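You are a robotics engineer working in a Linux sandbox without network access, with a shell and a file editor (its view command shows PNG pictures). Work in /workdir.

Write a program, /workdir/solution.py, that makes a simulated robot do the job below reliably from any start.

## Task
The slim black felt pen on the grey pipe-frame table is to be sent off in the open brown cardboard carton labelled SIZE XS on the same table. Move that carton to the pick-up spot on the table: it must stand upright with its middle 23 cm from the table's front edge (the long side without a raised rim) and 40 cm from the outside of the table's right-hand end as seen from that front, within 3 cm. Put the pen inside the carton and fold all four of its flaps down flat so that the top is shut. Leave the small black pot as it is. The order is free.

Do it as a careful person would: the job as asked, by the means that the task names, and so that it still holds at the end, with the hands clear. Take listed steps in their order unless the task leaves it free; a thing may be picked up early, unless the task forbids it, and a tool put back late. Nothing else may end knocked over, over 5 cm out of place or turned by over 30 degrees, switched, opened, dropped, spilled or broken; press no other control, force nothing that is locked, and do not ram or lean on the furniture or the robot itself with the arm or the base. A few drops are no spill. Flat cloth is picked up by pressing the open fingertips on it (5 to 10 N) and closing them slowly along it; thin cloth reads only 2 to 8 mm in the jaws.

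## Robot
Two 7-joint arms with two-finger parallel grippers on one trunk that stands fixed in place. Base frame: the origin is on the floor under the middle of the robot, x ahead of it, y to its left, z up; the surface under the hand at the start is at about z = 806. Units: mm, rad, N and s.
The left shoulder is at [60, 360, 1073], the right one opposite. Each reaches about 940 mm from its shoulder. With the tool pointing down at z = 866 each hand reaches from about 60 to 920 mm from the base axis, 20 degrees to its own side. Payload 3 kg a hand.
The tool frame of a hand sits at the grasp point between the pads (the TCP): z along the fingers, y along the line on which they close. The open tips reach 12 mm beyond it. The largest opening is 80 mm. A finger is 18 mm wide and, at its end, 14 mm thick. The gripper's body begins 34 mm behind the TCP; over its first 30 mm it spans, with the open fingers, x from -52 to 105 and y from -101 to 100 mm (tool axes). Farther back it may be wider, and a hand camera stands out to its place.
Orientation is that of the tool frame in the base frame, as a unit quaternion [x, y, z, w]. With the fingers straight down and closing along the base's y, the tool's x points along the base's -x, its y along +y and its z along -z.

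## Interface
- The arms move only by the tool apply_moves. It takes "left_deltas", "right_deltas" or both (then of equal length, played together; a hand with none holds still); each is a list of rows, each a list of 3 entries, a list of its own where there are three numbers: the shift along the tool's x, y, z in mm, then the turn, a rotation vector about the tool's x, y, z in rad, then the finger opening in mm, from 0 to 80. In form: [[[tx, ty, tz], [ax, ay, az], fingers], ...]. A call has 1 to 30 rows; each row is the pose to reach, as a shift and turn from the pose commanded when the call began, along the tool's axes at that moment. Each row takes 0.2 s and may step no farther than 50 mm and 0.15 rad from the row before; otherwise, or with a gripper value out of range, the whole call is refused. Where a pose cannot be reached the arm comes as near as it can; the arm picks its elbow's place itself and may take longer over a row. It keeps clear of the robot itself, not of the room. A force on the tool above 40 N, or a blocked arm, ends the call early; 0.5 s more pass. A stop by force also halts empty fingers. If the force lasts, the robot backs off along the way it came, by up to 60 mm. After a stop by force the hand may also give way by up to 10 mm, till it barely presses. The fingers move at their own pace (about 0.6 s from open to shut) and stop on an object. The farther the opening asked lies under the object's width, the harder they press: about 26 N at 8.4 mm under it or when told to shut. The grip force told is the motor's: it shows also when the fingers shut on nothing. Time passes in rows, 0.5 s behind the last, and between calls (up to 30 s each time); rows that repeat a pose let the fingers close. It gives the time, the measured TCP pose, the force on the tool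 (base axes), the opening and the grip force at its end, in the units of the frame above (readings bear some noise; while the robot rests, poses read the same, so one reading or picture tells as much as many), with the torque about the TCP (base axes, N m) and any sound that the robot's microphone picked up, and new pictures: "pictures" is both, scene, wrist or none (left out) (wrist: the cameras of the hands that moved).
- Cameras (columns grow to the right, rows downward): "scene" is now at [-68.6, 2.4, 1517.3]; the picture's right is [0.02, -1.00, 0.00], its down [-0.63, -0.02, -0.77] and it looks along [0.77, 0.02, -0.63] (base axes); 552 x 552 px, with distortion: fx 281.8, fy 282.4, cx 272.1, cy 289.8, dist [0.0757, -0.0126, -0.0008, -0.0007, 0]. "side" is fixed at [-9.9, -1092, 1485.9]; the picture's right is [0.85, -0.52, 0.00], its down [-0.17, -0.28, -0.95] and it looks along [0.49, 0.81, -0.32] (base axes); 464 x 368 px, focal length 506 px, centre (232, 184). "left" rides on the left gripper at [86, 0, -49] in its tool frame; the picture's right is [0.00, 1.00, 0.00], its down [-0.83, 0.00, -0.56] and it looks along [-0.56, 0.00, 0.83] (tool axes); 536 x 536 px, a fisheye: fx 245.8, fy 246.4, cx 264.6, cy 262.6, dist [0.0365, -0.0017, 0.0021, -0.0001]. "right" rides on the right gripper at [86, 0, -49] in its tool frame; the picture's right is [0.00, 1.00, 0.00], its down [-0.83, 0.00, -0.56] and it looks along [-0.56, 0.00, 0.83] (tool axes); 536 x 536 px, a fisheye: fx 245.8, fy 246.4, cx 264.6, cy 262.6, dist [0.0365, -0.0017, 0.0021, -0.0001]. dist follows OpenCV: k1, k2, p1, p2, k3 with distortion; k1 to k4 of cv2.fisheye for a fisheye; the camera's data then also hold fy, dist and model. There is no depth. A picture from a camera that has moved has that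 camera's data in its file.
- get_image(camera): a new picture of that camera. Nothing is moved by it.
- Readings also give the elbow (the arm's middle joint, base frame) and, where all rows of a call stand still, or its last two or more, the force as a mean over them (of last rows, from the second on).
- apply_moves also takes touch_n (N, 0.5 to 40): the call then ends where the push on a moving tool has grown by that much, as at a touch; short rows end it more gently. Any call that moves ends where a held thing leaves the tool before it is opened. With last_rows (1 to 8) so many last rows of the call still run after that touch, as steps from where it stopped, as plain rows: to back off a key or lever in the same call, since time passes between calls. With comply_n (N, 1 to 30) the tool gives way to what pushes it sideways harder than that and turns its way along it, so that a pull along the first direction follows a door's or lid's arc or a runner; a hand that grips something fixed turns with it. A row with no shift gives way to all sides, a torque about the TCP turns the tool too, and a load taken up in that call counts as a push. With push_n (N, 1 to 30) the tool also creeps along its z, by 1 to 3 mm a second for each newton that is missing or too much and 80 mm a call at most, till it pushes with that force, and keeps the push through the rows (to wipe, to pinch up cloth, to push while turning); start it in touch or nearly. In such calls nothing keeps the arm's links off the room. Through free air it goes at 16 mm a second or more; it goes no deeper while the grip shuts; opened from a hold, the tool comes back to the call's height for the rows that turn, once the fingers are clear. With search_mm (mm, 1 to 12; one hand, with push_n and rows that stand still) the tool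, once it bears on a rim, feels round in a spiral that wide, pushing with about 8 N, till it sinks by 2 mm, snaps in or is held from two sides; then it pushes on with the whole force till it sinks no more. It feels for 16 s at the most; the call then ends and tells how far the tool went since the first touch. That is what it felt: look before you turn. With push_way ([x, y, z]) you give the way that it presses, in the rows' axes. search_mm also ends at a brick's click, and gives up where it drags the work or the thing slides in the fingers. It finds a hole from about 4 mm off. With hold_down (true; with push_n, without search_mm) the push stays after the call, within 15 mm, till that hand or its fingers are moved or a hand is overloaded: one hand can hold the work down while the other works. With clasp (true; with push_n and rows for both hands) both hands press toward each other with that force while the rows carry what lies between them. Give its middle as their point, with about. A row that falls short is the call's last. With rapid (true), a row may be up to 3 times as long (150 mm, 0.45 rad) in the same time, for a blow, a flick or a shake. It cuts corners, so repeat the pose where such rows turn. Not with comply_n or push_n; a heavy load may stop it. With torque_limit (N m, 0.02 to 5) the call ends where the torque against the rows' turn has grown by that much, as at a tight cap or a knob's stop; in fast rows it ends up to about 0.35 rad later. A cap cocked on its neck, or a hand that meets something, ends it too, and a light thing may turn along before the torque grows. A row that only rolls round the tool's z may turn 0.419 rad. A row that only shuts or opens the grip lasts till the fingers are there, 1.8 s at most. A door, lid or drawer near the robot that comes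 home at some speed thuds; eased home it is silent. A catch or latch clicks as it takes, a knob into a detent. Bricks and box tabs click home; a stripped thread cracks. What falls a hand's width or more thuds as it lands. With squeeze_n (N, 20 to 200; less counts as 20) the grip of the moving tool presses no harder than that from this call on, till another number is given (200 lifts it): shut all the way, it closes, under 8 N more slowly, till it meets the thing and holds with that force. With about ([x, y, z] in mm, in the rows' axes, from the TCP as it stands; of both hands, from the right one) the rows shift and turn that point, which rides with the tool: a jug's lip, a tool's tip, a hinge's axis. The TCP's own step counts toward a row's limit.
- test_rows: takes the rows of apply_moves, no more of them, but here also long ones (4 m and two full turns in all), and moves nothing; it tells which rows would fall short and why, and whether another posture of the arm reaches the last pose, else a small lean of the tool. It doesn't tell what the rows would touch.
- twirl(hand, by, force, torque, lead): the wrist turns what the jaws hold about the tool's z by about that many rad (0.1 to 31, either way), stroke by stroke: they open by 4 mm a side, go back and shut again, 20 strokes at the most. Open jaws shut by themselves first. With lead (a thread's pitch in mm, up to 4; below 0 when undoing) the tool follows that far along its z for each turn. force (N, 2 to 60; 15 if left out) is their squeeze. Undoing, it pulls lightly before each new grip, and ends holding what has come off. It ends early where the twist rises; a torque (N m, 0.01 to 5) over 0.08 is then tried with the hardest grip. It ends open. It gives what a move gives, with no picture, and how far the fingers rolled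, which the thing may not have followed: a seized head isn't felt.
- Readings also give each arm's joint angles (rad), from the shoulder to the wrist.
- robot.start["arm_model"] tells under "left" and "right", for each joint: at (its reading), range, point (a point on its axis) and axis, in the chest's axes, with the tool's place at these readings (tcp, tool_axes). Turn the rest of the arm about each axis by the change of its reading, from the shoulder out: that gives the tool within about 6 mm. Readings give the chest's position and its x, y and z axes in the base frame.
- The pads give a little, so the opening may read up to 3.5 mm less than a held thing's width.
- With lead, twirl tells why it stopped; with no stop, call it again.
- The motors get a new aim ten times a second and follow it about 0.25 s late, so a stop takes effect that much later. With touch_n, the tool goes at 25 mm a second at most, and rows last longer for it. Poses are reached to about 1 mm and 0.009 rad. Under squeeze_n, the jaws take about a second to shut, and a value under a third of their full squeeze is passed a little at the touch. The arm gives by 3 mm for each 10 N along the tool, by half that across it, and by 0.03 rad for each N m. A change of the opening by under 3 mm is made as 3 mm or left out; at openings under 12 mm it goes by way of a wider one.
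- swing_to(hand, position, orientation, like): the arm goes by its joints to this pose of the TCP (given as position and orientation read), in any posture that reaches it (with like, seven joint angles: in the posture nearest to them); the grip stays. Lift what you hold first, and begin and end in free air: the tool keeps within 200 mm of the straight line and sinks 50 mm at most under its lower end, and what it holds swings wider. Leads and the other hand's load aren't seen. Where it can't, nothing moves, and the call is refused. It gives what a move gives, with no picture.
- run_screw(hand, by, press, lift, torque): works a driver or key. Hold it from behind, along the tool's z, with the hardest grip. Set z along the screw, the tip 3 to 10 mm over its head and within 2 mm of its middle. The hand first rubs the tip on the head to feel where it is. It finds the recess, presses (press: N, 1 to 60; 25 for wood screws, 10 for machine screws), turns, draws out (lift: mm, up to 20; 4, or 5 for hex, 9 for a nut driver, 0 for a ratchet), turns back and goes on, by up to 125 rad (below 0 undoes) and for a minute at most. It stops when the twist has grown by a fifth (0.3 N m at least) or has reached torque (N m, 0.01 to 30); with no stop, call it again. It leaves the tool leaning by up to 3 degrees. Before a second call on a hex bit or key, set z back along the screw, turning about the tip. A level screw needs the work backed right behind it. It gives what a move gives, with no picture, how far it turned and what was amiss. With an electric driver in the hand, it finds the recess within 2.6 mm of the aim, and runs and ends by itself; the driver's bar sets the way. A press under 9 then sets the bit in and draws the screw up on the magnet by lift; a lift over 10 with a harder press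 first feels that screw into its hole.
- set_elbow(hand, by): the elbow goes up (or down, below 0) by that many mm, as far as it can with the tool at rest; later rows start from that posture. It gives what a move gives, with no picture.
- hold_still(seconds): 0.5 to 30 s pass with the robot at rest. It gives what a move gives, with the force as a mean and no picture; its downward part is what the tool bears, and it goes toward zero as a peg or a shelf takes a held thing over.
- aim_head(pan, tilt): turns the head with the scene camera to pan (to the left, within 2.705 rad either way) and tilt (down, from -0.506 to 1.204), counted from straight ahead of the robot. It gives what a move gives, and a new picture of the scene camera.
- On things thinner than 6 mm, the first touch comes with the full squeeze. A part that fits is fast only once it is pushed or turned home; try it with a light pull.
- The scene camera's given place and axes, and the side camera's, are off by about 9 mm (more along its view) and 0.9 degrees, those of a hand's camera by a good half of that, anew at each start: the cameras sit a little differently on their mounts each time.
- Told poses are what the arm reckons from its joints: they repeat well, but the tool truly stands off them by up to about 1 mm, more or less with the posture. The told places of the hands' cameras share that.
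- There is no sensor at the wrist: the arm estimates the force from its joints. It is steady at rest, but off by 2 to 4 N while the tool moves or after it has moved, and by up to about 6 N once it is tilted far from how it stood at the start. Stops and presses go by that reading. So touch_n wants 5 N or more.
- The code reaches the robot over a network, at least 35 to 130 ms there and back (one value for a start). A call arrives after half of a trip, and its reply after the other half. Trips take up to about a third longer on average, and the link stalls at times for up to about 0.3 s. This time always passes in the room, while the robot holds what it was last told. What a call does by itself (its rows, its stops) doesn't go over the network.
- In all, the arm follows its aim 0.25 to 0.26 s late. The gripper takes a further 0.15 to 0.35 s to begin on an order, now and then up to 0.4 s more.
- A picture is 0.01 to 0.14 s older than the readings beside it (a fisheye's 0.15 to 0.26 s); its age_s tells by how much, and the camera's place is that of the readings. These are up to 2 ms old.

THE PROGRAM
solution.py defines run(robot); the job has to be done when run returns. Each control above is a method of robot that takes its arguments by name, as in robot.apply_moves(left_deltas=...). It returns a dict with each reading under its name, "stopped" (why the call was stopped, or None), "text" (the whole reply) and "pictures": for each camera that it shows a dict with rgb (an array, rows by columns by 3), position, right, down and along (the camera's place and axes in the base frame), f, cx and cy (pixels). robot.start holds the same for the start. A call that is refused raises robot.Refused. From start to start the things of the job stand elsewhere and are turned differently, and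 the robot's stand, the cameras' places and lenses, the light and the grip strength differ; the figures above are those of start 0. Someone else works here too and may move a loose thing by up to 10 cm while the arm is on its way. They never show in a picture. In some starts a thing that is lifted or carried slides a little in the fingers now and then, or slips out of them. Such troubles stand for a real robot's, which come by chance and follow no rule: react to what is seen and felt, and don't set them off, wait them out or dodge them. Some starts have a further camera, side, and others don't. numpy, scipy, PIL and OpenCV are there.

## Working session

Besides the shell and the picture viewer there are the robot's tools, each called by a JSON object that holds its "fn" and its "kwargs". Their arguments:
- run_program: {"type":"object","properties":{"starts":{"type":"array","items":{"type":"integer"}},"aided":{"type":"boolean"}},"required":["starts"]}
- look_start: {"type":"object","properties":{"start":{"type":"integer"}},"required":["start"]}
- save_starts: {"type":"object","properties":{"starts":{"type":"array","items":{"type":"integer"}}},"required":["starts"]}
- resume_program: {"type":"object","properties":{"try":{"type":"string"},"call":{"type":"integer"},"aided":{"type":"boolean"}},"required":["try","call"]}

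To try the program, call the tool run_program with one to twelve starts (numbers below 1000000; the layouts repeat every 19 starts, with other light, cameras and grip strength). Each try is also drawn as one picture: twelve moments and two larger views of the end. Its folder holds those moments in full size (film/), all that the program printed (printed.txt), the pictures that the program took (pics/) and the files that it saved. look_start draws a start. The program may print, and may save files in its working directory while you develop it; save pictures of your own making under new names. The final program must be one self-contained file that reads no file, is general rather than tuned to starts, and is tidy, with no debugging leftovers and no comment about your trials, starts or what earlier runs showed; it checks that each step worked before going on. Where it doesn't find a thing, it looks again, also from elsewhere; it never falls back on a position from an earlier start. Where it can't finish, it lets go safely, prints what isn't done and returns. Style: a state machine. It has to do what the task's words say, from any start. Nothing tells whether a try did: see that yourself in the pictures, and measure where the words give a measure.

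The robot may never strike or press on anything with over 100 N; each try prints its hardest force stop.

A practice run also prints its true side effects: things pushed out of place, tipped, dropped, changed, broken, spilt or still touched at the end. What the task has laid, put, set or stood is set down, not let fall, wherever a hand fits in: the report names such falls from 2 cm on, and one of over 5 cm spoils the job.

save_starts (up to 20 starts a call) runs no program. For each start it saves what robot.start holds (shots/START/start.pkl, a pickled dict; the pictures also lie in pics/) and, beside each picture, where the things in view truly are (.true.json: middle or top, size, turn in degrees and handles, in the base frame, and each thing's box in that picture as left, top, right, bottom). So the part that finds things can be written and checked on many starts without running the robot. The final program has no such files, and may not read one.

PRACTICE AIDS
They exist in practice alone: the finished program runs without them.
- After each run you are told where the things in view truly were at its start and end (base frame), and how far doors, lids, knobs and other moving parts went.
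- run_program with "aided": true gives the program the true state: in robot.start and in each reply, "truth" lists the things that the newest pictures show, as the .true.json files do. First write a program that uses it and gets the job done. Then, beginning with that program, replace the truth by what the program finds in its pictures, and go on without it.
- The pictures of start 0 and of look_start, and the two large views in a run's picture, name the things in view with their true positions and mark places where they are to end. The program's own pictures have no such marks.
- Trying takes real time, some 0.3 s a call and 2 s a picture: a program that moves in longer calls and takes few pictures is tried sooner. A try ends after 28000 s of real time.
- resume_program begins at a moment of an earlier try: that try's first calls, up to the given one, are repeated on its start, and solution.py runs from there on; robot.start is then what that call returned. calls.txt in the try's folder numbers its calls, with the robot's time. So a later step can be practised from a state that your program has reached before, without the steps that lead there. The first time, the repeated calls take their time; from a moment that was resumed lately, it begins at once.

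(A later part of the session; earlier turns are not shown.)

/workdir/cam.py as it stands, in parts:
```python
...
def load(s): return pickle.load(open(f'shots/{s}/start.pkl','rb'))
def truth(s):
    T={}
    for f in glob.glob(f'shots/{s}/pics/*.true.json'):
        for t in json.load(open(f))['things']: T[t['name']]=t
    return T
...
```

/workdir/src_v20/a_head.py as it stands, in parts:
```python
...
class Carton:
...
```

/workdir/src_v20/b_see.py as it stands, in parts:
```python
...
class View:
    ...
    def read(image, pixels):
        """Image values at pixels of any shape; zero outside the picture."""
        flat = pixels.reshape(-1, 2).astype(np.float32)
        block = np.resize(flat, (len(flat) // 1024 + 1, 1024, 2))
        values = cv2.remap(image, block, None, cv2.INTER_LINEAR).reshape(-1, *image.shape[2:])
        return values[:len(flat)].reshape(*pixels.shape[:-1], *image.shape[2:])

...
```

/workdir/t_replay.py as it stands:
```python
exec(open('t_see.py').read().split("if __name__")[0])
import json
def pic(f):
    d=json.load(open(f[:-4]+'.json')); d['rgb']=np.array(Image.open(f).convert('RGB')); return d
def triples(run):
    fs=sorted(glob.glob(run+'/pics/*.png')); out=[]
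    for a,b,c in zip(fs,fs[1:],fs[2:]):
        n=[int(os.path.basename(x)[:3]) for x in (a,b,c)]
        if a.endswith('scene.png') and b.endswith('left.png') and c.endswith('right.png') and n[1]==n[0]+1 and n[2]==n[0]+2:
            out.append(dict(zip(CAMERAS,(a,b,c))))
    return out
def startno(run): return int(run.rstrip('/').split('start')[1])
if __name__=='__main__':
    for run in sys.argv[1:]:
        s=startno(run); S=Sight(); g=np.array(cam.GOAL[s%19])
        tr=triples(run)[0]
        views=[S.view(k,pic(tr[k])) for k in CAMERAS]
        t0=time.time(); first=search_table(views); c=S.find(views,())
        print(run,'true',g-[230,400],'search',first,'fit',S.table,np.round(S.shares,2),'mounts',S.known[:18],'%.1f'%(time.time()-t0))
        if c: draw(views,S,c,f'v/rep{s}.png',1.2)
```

View /workdir/v/s62.png

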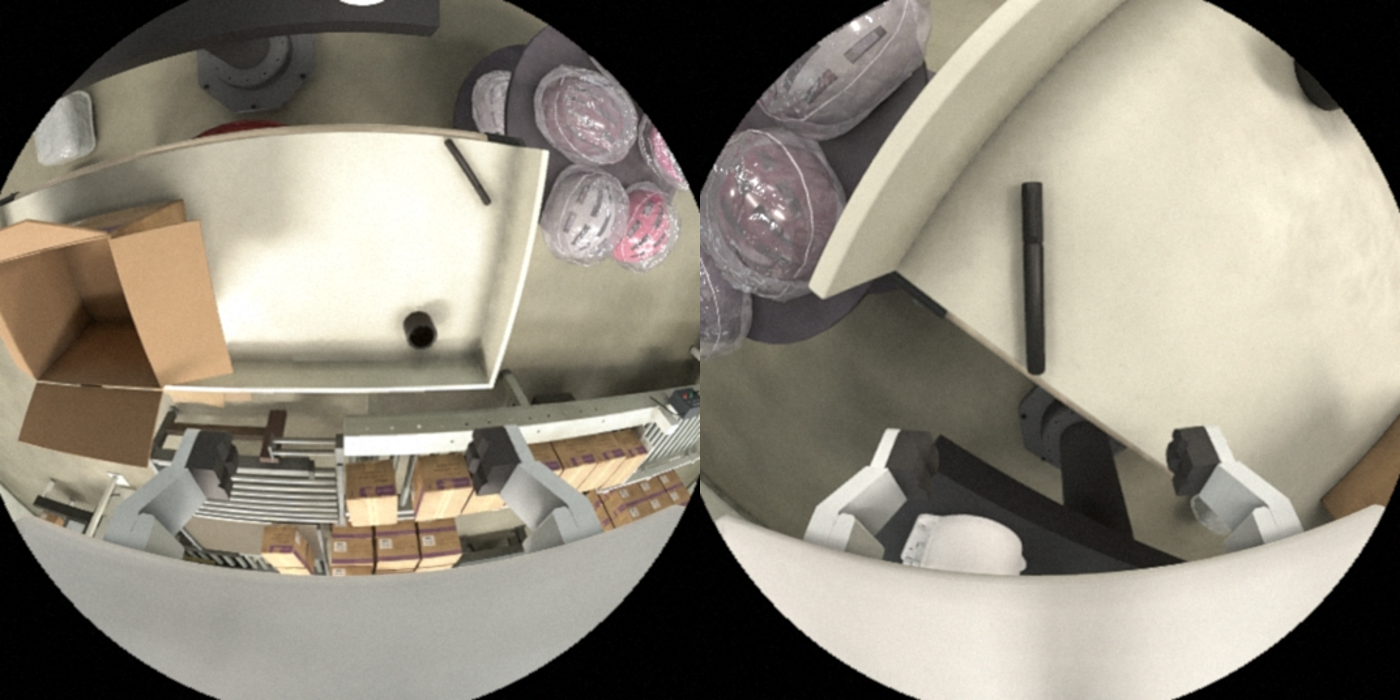

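```bash
cd /workdir; cat runs/020_start63/log.txt | cut -c1-260 | tail -32; echo; grep -n -B6 -A8 "place_pen -> survey" runs/020_start66/log.txt | cut -c1-260 | head -60; cat kin.py reach.py
```

```text
   t=238.1 True  left [ 647.   344.2 1193.1] err [-0.2 -0.4 -0.3] F [-0.6, -0.7, -0.4] w 12.2 q [ 0.2  0.3 -0.2  1.4  0.   1.7 -0. ]
   moved False
carry_pen -> place_pen
   t=242.5 False  left [ 642.6    9.5 1191.8] err [-0.7 26.8 -1.3] F [0.7, 0.0, -1.1] w 12.2 q [0.5 0.8 0.  0.5 0.1 2.  0.5]
place_pen -> survey
   t=245.4 True  left [ 478.8  329.2 1291. ] err [-1.2 -0.8  1. ] F [-0.6, -0.3, -0.8] w 12.2 q [ 0.3 -0.4 -0.2  1.9 -0.1  1.6  0.1] right [ 480.5 -330.6 1290.5] err [ 0.5 -0.6  0.5] F [0.8, -0.7, 0.4] w 79.9 q [ 0.2 -0.4 -0.1  1.9 -0.   1.6  0.1]
   look Carton(pose=array([631.5, -54.9,  -0.6]), angles=array([ 95.9, 196.8, 114.8, 110.3])) [0.62, 0.73] [ 399.1 -450.8   -0.2]
survey -> choose
choose -> carry_pen
   t=251.3 True  left [ 647.9  345.2 1193.4] err [0.5 0.3 0. ] F [0.1, -1.2, -0.3] w 12.2 q [ 0.2  0.3 -0.2  1.4  0.1  1.7 -0. ]
   moved False
carry_pen -> place_pen
   t=255.9 False  left [ 643.7   11.4 1193.2] err [-0.1 28.4 -0.2] F [-0.1, -0.6, -1.0] w 12.2 q [ 0.5  0.8 -0.   0.5  0.1  2.1  0.5]
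place_pen -> survey
   t=258.9 True  left [ 480.2  330.8 1288.7] err [ 0.2  0.8 -1.3] F [0.5, -0.5, -0.7] w 12.2 q [ 0.3 -0.4 -0.2  1.9 -0.1  1.6  0.1] right [ 480.4 -330.5 1290. ] err [ 0.4 -0.5  0. ] F [0.9, -1.0, 1.5] w 79.9 q [ 0.2 -0.4 -0.1  1.9 -0.   1.6  0.1]
   look Carton(pose=array([631.3, -55. ,  -0.6]), angles=array([ 95.8, 196.7, 114.3, 110.5])) [0.61, 0.74] [ 399.2 -450.7   -0.2]
survey -> choose
choose -> carry_pen
   t=265.1 True  left [ 646.9  344.  1194.1] err [-0.4 -0.9  0.7] F [-0.1, -1.0, -0.2] w 12.2 q [ 0.2  0.3 -0.2  1.4  0.1  1.7 -0. ]
   moved False
carry_pen -> place_pen
   t=267.6 False stopped in row 9 (left hand): the held thing left the tool; the commanded pose is now the  left [ 645.6  190.6 1194.3] err [  1.9 207.7   0.2] F [0.8, -0.2, -0.8] w 0.0 q [ 0.4  0.3 -0.2  1.3  0.1  1.8  0.2]
place_pen -> survey
   t=270.1 True  left [ 480.7  328.9 1289.6] err [ 0.7 -1.1 -0.4] F [-0.6, 0.3, -1.0] w 79.6 q [ 0.4 -0.4 -0.2  1.9 -0.1  1.6  0.2] right [ 479.5 -330.7 1290. ] err [-0.5 -0.7  0. ] F [0.9, -0.5, 0.4] w 79.9 q [ 0.2 -0.4 -0.1  1.9 -0.   1.6  0.1]
   look Carton(pose=array([631.2, -54.7,  -0.6]), angles=array([ 95.9, 196.9, 114.6, 110.4])) [0.63, 0.75] [ 399.1 -450.7   -0.2]
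survey -> choose
   pen Pen(centre=array([634.1, 171. , 812.5]), yaw=np.float64(172.30197032526513))
choose -> reach_pen
reach_pen -> make_room
make_room -> give_up
   t=275.6 True  left [ 480.1  329.8 1290.3] err [ 0.1 -0.2  0.3] F [0.2, 0.1, -0.5] w 79.6 q [ 0.1 -0.4  0.   1.9 -0.   1.6  0.1] right [ 479.7 -329.5 1289.9] err [-0.3  0.5 -0.1] F [1.1, -1.2, 0.1] w 79.9 q [ 0.2 -0.4 -0.1  1.9 -0.   1.6  0.1]
give_up -> None

26-   t=48.1 True  left [638.7 486.7 822.1] err [0.  0.  0.1] F [0.9, 0.0, -1.1] w 12.4 q [ 0.   0.6 -0.2  2.  -0.1  0.8 -0.9]
27-pick_pen -> carry_pen
28-   t=53.8 True  left [ 633.2  396.7 1076.9] err [-0.6  0.3 -0.1] F [2.0, -1.0, -0.8] w 12.4 q [ 0.2  0.2 -0.3  1.7  0.   1.4 -0.1]
29-   moved False
30-carry_pen -> place_pen
31-   t=55.6 False stopped in row 7 (left hand): the held thing left the tool; the commanded pose is now the  left [ 635.2  280.2 1077.1] err [ -1.1 245.8   0.2] F [2.2, -0.4, 1.7] w 0.0 q [ 0.3  0.2 -0.2  1.7  0.1  1.4  0.1]
32:place_pen -> survey
33-   t=56.8 True  left [ 634.8  280.9 1165. ] err [-0.4  0.7  0. ] F [-0.1, -0.1, 0.0] w 0.0 q [ 0.3  0.2 -0.2  1.5  0.1  1.6  0.1]
34-   t=58.5 True  left [ 480.1  328.4 1290.1] err [ 0.1 -1.6  0.1] F [1.7, -0.9, -0.8] w 80.0 q [ 0.3 -0.4 -0.2  1.9 -0.1  1.6  0.1] right [ 479.9 -330.2 1289.5] err [-0.1 -0.2 -0.5] F [-0.5, 0.4, -0.6] w 80.0 q [ 0.3 -0.4 -0.2  1.9 -0.1  1.6  0.1]
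35-   look Carton(pose=array([626.1,  -3.6,   0.3]), angles=array([197.1, 197.1, 115.1, 115. ])) [0.76, 0.74] [ 401.4 -402.2    0.1]
36-survey -> choose
37-   pen Pen(centre=array([635. , 299. , 812.5]), yaw=np.float64(-179.68829879389284))
38-choose -> reach_pen
39-reach_pen -> make_room
40-   t=65.4 True  left [623.  312.9 978. ] err [-1.6  0.9 -0.7] F [3.1, 0.1, -0.2] w 0.0 q [ 0.6  0.5 -0.9  2.   1.3  1.6 -2.4]
--
63-   moved False
64-   t=117.8 True  left [638.8  32.2 847.9] err [0.6 0.4 0.4] F [0.2, -0.7, 3.6] w 12.1 q [0.4 0.7 0.1 1.5 0.  1.1 0.5]
65-   t=121.2 False stopped in row 14 (left hand): the force on the tool changed by as much as was asked; the  left [639.3  31.4 832.3] err [ 0.5 -0.8 10.8] F [-1.9, 1.0, 1.3] w 12.1 q [0.4 0.8 0.1 1.5 0.  1.1 0.5]
66-   t=122.7 True  left [639.6  31.2 833.2] err [ 0.3 -0.2 -0.1] F [-1.6, 1.1, 0.8] w 40.0 q [0.4 0.8 0.1 1.5 0.  1.1 0.5]
67-   t=125.4 True  left [ 637.1   33.5 1077.5] err [-1.1  1.7  0. ] F [0.8, -0.5, -0.6] w 80.0 q [0.4 0.5 0.2 1.3 0.  1.5 0.5]
68-   pen Pen(centre=array([639. ,  33.9, 818.5]), yaw=np.float64(-179.48581462544914))
69:place_pen -> survey
70-   t=127.1 True  left [ 636.8   33.6 1165.3] err [-0.3  0.1  0.3] F [2.0, -0.3, -1.1] w 80.0 q [0.4 0.5 0.2 1.  0.  1.8 0.5]
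71-   t=130.2 True  left [ 480.7  329.  1290.8] err [ 0.7 -1.   0.8] F [-0.7, 1.4, 1.5] w 80.0 q [ 0.1 -0.4 -0.   1.9 -0.   1.6  0.1] right [ 479.7 -330.3 1290. ] err [-0.3 -0.3  0. ] F [0.0, 0.1, 0.3] w 80.0 q [ 0.3 -0.4 -0.2  1.9 -0.1  1.6  0.1]
72-   look Carton(pose=array([626.5,  -6.3,   0.3]), angles=array([ 95.9, 196.3, 113.6, 114.9])) [0.81, 0.7] [ 402.  -402.5    0.1]
73-survey -> choose
74-choose -> fold_flap
75-   t=136.1 True  left [ 625.4  195.6 1171. ] err [-0.2 -0.3  0.3] F [0.9, 0.7, 2.0] w 0.0 q [ 0.3  0.1 -0.1  1.7  0.1  1.3 -1.3]
76-   moved False
77-   t=140.2 True  left [ 626.4   67.9 1078. ] err [ 0.2  0.  -0.1] F [-1.0, 0.9, 0.8] w 0.0 q [ 0.4  0.2  0.   1.7  0.1  1.1 -1.1]
import numpy as np, pickle
from scipy.spatial.transform import Rotation as Rot
from scipy.optimize import least_squares
M=pickle.load(open('/workdir/shots/0/start.pkl','rb'))['arm_model']
CH=np.array([0,0,1073.])
def fk(h,q):
    m=M[h]; R=np.eye(3); t=np.zeros(3); pts=[];axs=[]
    for i in range(7):
        p=np.array(m['point'][i]);a=np.array(m['axis'][i]);a=a/np.linalg.norm(a)
        pts.append(R@p+t+CH); axs.append(R@a)
        Q=Rot.from_rotvec(a*(q[i]-m['at'][i])).as_matrix()
        t=R@(p-Q@p)+t; R=R@Q
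    return R@np.array(m['tcp'])+t+CH, R@np.array(m['tool_axes']).T, np.array(pts), np.array(axs)
def ik(h,p,R,q0=None,q3=None):
    rg=np.array(M[h]['range']); q0=np.array(M[h]['at'] if q0 is None else q0)
    def f(q):
        P,Q,_,_=fk(h,q)
        return np.r_[P-p,300*Rot.from_matrix(Q.T@R).as_rotvec(),0.3*(q-q0), 0 if q3 is None else 10*(q[2]-q3)]
    r=least_squares(f,np.clip(q0,rg[:,0]+1e-3,rg[:,1]-1e-3),bounds=(rg[:,0],rg[:,1]))
    return r.x,np.linalg.norm(r.fun[:6])
from kin import *
from cam import truth
np.set_printoptions(precision=2,suppress=True,linewidth=200)
DOWN=np.diag([-1.,1,-1])
def rot(axis,deg): return Rot.from_euler(axis,deg,degrees=True).as_matrix()
for c in [(701,-252),(735,-35),(725,-166),(499,-203),(534,83),(630,0),(580,-100),(735,-300)]:
    for t in (0,12):
        o=[]
        for h,sg in (('left',1),('right',-1)):
            R=rot('x',-sg*t)@rot('z',-sg*90)@DOWN
            for z,dy in ((1000,110),(1150,110)):
                q,e=ik(h,np.array([c[0],c[1]+sg*dy,z]),R); o.append((round(e,1),round(q[3],2)))
        print(c,t,np.array(o).ravel())
print(np.array(M['left']['range']))
for q4 in (0.1,0.3,0.467,0.6,0.8):
    _,_,P,A=fk('left',[0,0,0,q4,0,1,0]); print(q4,np.linalg.norm(P[4]-P[0]))
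```

```bash
cd /workdir; cat > t_moves.py <<'EOF'
import glob,re,numpy as np
for f in sorted(glob.glob('runs/*/log.txt')):
    L=open(f).read().split('\n'); last=None; tab=None; out=[]
    for l in L:
        m=re.search(r'look Carton.*\[\s*([-\d.]+)\s+([-\d.]+)\s+([-\d.]+)\s*\]$',l)
        if m: tab=np.array(list(map(float,m.groups())))
        if 'pick_pen ->' in l: break
        m=re.search(r'pen Pen\(centre=array\(\[\s*([-\d.]+)\s*,\s*([-\d.]+)\s*,.*yaw=\D*?\(?(-?[\d.]+)\)',l)
        if m:
            p=np.array(list(map(float,m.groups())))
            if last is None or np.linalg.norm(p[:2]-last[:2])>15: out.append(p)
            last=p
    if tab is not None and len(out)>1 and len(out)<6: print(f.split('/')[1],[(round(p[0]-tab[0]),round(p[1]-tab[1]),round(p[2]%180)) for p in out])
EOF
python3 t_moves.py; python3 - <<'EOF'
import json,glob
import sys; sys.path.insert(0,'/workdir')
import cam
for s in range(19):
    fs=glob.glob(f'/workdir/shots/{s}/pics/*scene.true.json') or glob.glob(f'/workdir/shots/{s}/**/*.true.json',recursive=True)
    t=json.load(open(fs[0])); 
    if s==0: print(t)
    break
EOF
sed -n 1,60p cam.py
```

```text
{'time_s': 0.0, 'things': [{'name': 'packing carton', 'centre': [632.0, -164.0, 913.0], 'size': [320.0, 242.0, 215.0], 'yaw': -90.0, 'tilt': 0, 'foot_top_z': [806.0, 1021.0], 'box': [274, 257, 394, 357]}, {'name': 'pipe table', 'top': [630.0, -120.0, 806.0], 'size': [440.0, 360.0], 'yaw': -90.0}, {'name': 'slim felt pen', 'centre': [593.0, 532.0, 813.0], 'size': [130.0, 13.0, 13.0], 'yaw': -178.0, 'tilt': 0, 'foot_top_z': [806.0, 819.0], 'box': [105, 317, 126, 348]}, {'name': 'left flap', 'centre': [632.0, 50.0, 1003.0], 'handles': [[632.0, 100.0, 985.0]], 'moves': 'turns', 'axis': [-1.0, 0.0, 0.0], 'pivot': [632.0, -6.0, 1020.0], 'now':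 198.1, 'shut_open': [0.0, 112.0], 'box': [238, 258, 277, 311]}, {'name': 'right flap', 'centre': [632.0, -378.0, 1003.0], 'handles': [[632.0, -429.0, 985.0]], 'moves': 'turns', 'axis': [1.0, 0.0, 0.0], 'pivot': [632.0, -322.0, 1020.0], 'now': 198.1, 'shut_open': [0.0, 112.0], 'box': [372, 259, 431, 315]}, {'name': 'front flap', 'centre': [485.0, -164.0, 1076.0], 'handles': [[465.0, -164.0, 1124.0]], 'moves': 'turns', 'axis': [0.0, -1.0, 0.0], 'pivot': [511.0, -164.0, 1022.0], 'now': 114.0, 'shut_open': [0.0, 112.0], 'box': [277, 281, 415, 306]}, {'name': 'back flap', 'centre': [779.0, -164.0, 1076.0], 'handles': [[799.0, -164.0, 1124.0]], 'moves': 'turns', 'axis': [0.0, 1.0, 0.0], 'pivot': [753.0, -164.0, 1022.0], 'now': 114.0, 'shut_open': [0.0, 112.0], 'box': [277, 219, 375, 258]}]}
import numpy as np, cv2, pickle, json, glob
def project(c,P):
    P=np.asarray(P,float); d=P-np.asarray(c['position'])
    x=d@np.asarray(c['right']); y=d@np.asarray(c['down']); z=d@np.asarray(c['along'])
    fy=c.get('fy',c['f']); k=c.get('dist',[0]*5)
    if c.get('model')=='fisheye':
        r=np.hypot(x,y)+1e-9; t=np.arctan2(r,z); t2=t*t
        s=t*(1+t2*(k[0]+t2*(k[1]+t2*(k[2]+t2*k[3]))))/r
        u,v=x*s,y*s
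    else:
        z=np.maximum(z,1e-3); a,b=x/z,y/z; r2=np.minimum(a*a+b*b,4)
        g=1+r2*(k[0]+r2*(k[1]+r2*k[4]))
        u=a*g+2*k[2]*a*b+k[3]*(r2+2*a*a); v=b*g+k[2]*(r2+2*b*b)+2*k[3]*a*b
    return np.stack([c['f']*u+c['cx'],fy*v+c['cy']],-1)
def ortho(c,z,x0=250,x1=1000,y0=-550,y1=850,res=2):
    xs=np.arange(x1,x0,-res); ys=np.arange(y1,y0,-res)
    Y,X=np.meshgrid(ys,xs); uv=project(c,np.stack([X,Y,np.full(X.shape,z)],-1)).astype(np.float32)
    return cv2.remap(c['rgb'],uv[...,0],uv[...,1],cv2.INTER_LINEAR)
def load(s): return pickle.load(open(f'shots/{s}/start.pkl','rb'))
def truth(s):
    T={}
    for f in glob.glob(f'shots/{s}/pics/*.true.json'):
        for t in json.load(open(f))['things']: T[t['name']]=t
    return T
GOAL={0:(630,0),1:(630,-50),2:(630,-50),3:(580,-100),4:(630,-100),5:(580,-100),6:(630,-50),8:(580,-50),9:(630,0),10:(630,-50),12:(630,-50),13:(580,-50),14:(580,-50),15:(630,-50),16:(630,-100),17:(580,-100),18:(630,-50)}
```

```bash
cd /workdir; sed -i 's/yaw=\\D\*?\\(?(-?\[\\d.\]+)\\)/yaw=np.float64\\((-?[\\d.]+)\\)/' t_moves.py; grep -n "yaw=" t_moves.py; python3 t_moves.py; grep -c "" runs/020_start60/log.txt; grep "pen Pen" runs/020_start60/log.txt | head -5; python3 - <<'EOF'
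import cam,numpy as np
G={**cam.GOAL,7:(630,-100),11:(580,-50)}
for s in range(19):
    T=cam.truth(s); g=np.array(G[s]); o=g-[230,400]
    print(s,[(k,(np.array(v['centre'][:2])-o).round().tolist(),v.get('yaw')) for k,v in T.items() if 'flap' not in k and 'centre' in v])
EOF
```

```text
8:        m=re.search(r'pen Pen\(centre=array\(\[\s*([-\d.]+)\s*,\s*([-\d.]+)\s*,.*yaw=np.float64\((-?[\d.]+)\)',l)
012_start44 [(172, 967, 10), (222, 947, 9)]
013_start48 [(183, 925, 54), (222, 964, 54)]
013_start52 [(82, 1018, 1), (100, 1019, 179), (149, 966, 3), (153, 967, 4)]
014_start2 [(270, 840, 130), (247, 766, 130)]
014_start4 [(241, 895, 37), (259, 814, 34)]
020_start60 [(120, 825, 100), (145, 787, 101), (152, 753, 100)]
020_start63 [(172, 968, 10), (216, 939, 13)]
102
   pen Pen(centre=array([469.6, 324.3, 812.5]), yaw=np.float64(100.18037313949544))
   pen Pen(centre=array([473.3, 323.7, 812.5]), yaw=np.float64(100.49797316103235))
   pen Pen(centre=array([494.6, 286.2, 812.5]), yaw=np.float64(100.70760174190893))
   pen Pen(centre=array([501.5, 252.4, 812.5]), yaw=np.float64(99.75026191584146))
   pen Pen(centre=array([500.3, 252. , 812.5]), yaw=np.float64(99.72110933231423))
0 [('packing carton', [232.0, 236.0], -90.0), ('slim felt pen', [193.0, 932.0], -178.0)]
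1 [('packing carton', [191.0, 305.0], -90.0), ('slim felt pen', [153.0, 897.0], -176.0)]
2 [('packing carton', [335.0, 415.0], -90.0), ('slim felt pen', [270.0, 840.0], -50.0)]
3 [('packing carton', [324.0, 310.0], -90.0), ('slim felt pen', [120.0, 824.0], -80.0)]
4 [('packing carton', [178.0, 320.0], -90.0), ('slim felt pen', [242.0, 895.0], 38.0)]
5 [('packing carton', [204.0, 264.0], -90.0), ('slim felt pen', [76.0, 1032.0], 40.0)]
6 [('packing carton', [160.0, 282.0], -90.0), ('slim felt pen', [171.0, 967.0], -170.0)]
7 [('packing carton', [298.0, 384.0], -90.0), ('slim felt pen', [135.0, 850.0], -153.0)]
8 [('packing carton', [145.0, 340.0], -90.0), ('slim felt pen', [111.0, 848.0], -56.0)]
9 [('packing carton', [134.0, 483.0], -90.0), ('slim felt pen', [238.0, 883.0], 132.0)]
10 [('packing carton', [176.0, 350.0], -90.0), ('slim felt pen', [177.0, 924.0], -125.0)]
11 [('packing carton', [302.0, 225.0], -90.0), ('slim felt pen', [67.0, 891.0], -152.0)]
12 [('packing carton', [301.0, 198.0], -90.0), ('slim felt pen', [69.0, 789.0], 96.0)]
13 [('packing carton', [149.0, 247.0], -90.0), ('slim felt pen', [176.0, 976.0], -68.0)]
14 [('packing carton', [192.0, 278.0], -90.0), ('slim felt pen', [125.0, 1012.0], 0.0)]
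15 [('packing carton', [325.0, 284.0], -90.0), ('slim felt pen', [107.0, 774.0], -177.0)]
16 [('packing carton', [123.0, 396.0], -90.0), ('slim felt pen', [73.0, 874.0], 22.0)]
17 [('packing carton', [277.0, 268.0], -90.0), ('slim felt pen', [270.0, 867.0], -43.0)]
18 [('packing carton', [243.0, 315.0], -90.0), ('slim felt pen', [108.0, 981.0], 57.0)]
```

```bash
cd /workdir; cp -r src src_v21; cat edit.py; cat exp/stage.py exp/ids.py; cat t_pen.py t_in.py
```

```text
def sub(f,*pairs):
    s=open(f).read()
    for a,b in zip(pairs[::2],pairs[1::2]):
        assert s.count(a)==1,(f,a,s.count(a)); s=s.replace(a,b)
    open(f,'w').write(s)

# development: staged situations
def _stage(job):
    here = np.array(job.robot.start["left_position"])
    s = min(_IDS, key=lambda k: np.linalg.norm(here - _IDS[k]))
    _say("stage", s)
    if s in (1, 6):
        spot = job.spot
        off = np.array([-45, 70, 0]) if s == 1 else np.array([30, -65, 14])
        job.spot = lambda: spot() + (off if len(job.shut) < 4 else 0)
    if s in (2, 8, 13, 9):
        def place_pen():
            del job.place_pen
            gate = job.arms.pose("left")
            over = carton_pose(job.carton.pose, [12, {2: 120, 8: 68, 13: 38, 9: -20}[s], 0], PEN_LEAN).at_height(gate.place[2])
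            job.arms.move(step=20, left=[over])
            job.arms.grip("left", OPEN)
            return job.survey
        job.place_pen = place_pen
    if s == 4:
        job.TRIES = dict(job.TRIES, place_pen=0)
    if s == 11:
        job.survey(); job.pen = find_pen(job.views, job.sight.table, job.carton)
        job.reach_pen(); job.pick_pen()
        to = Pose(to_base(job.sight.table, [240, 700, GRASP_HEIGHT]), PEN_LEAN)
        job.arms.move(step=20, left=[job.arms.pose("left").raised(110), to.raised(110)])
        job.set_pen_down(to)
def run(robot):
    job = Job(robot); _stage(job); job.run()

_IDS={0: [476, 93, 1366], 1: [466, 136, 1275], 2: [464, 230, 1347], 3: [474, 103, 1346], 4: [471, 116, 1355], 5: [408, 50, 1362], 6: [503, 153, 1303], 7: [481, 183, 1330], 8: [607, 210, 1284], 9: [408, 312, 1326], 10: [468, 130, 1368], 11: [406, 55, 1370], 12: [525, 104, 1321], 13: [541, 79, 1272], 14: [522, 131, 1341], 15: [473, 109, 1314], 16: [476, 96, 1362], 17: [476, 95, 1358], 18: [520, 129, 1297]}
exec(open('t_see.py').read().split("if __name__")[0])
def rp(tag,views,S,c,T,pot=True):
    t0=time.time(); p=find_pen(views,S.table,c); dt=time.time()-t0; t=T['slim felt pen']
    o=f'{tag:>14} pen %.2f '%find_pen.best+('NONE' if p is None else f"{p.centre[:2]-t['centre'][:2]} {(p.yaw-t['yaw']+90)%180-90:.1f}")+' %.1fs'%dt
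    if pot: q=find_pot(views,S.table,c); o+=' pot %.2f '%find_pot.best+str(None if q is None else to_frame(S.table,q)[:2])
    a=np.array([T[f.name+' flap']['now'] for f in FLAPS]); print(o,'flaps',c.angles-a)
for f in sys.argv[1:]:
    if f.isdigit():
        d=cam.load(int(f)); S=Sight(); views=[S.view(k,d['pictures'][k]) for k in CAMERAS]; c=S.find(views,()); rp(f,views,S,c,cam.truth(int(f))); continue
    rec=pickle.load(open(f,'rb')); S=Sight(); shut=[]; print(f)
    for r in rec:
        if 'shut' in r['tag']: shut.append(r['tag'].split()[0])
        views=[S.view(k,r['pictures'][k]) for k in CAMERAS]
        if r['tag']=='pen hover': rp(r['tag'],views[1:2],S,c,r['truth'],False); continue
        c=S.find(views,shut); rp(r['tag'],views,S,c,r['truth'])
exec(open('t_replay.py').read().split("if __name__=='__main__':\n    for run")[0])
from multiprocessing import Pool
R=pickle.load(open('pen.pkl','rb'))
VAR=[(12,0,.7),(5,0,.8),(5,1,1.0),(5,1.5,1.1),(3,1,1.1),(5,2,1.2)]
def one(r):
    views=[View(k,pic(f),r['known']) for k,f in r['files'].items()]; c=Carton(r['pose'],r['angles']); out=[]
    G=to_base(c.pose,np.stack(np.meshgrid(np.arange(-150,151,2.),np.arange(-190,191,2.),[12.],indexing='ij'),-1)[:,:,0]); ins=c.covers(G)
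    ch=DarkMap.__new__(DarkMap); x,y=ch.offsets(90)
    for k,a,con in VAR:
        dark=seen=0
        for v in views:
            L=np.log(cv2.GaussianBlur(v.picture['rgb'].astype(np.float32),(0,0),.7)+k); img=(1+a)*L[...,0]-a*L[...,2]
            px=v.project(G); sh=v.sees(px)&~c.hides(v.eye,G)&ins
            d=cv2.morphologyEx(v.read(img,px),cv2.MORPH_BLACKHAT,np.ones((21,21),np.uint8))
            dark=dark+np.clip(2*d/con-.8,0,1)*sh; seen=seen+sh
        ch.dark=(dark/np.maximum(seen,1)).astype(np.float32); ch.seen=(seen>0).astype(np.float32); b=0
        for yaw in np.radians(np.arange(0,180,5)):
            al,st=np.abs(x*np.cos(yaw)+y*np.sin(yaw)),np.abs(y*np.cos(yaw)-x*np.sin(yaw))<5
            b=max(b,ch.match(st&(al<65),st&(np.abs(al-83)<7)).max())
        out.append(b)
    return out
cv2.setNumThreads(1)
with Pool(2) as p: S=np.array(p.map(one,R,4))
np.set_printoptions(precision=2)
ins=np.array([r['inside'] for r in R]); single=np.array([len(r['files'])==1 for r in R]); two=np.array([r['run'].endswith('014_start2') for r in R])
print('hand over carton min',S[ins&single].min(0)); print('park, laid: pct10',np.percentile(S[ins&~single&~two],10,axis=0),'median',np.median(S[ins&~single&~two],0))
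print('dropped\n',S[ins&two][:5]); neg=S[~ins]; print('empty: max',neg.max(0),'97%',np.percentile(neg,97,axis=0))
for i in np.argsort(-S[:,2]*~ins)[:4]: print(R[i]['run'],R[i]['n'],list(R[i]['files']),S[i])
```

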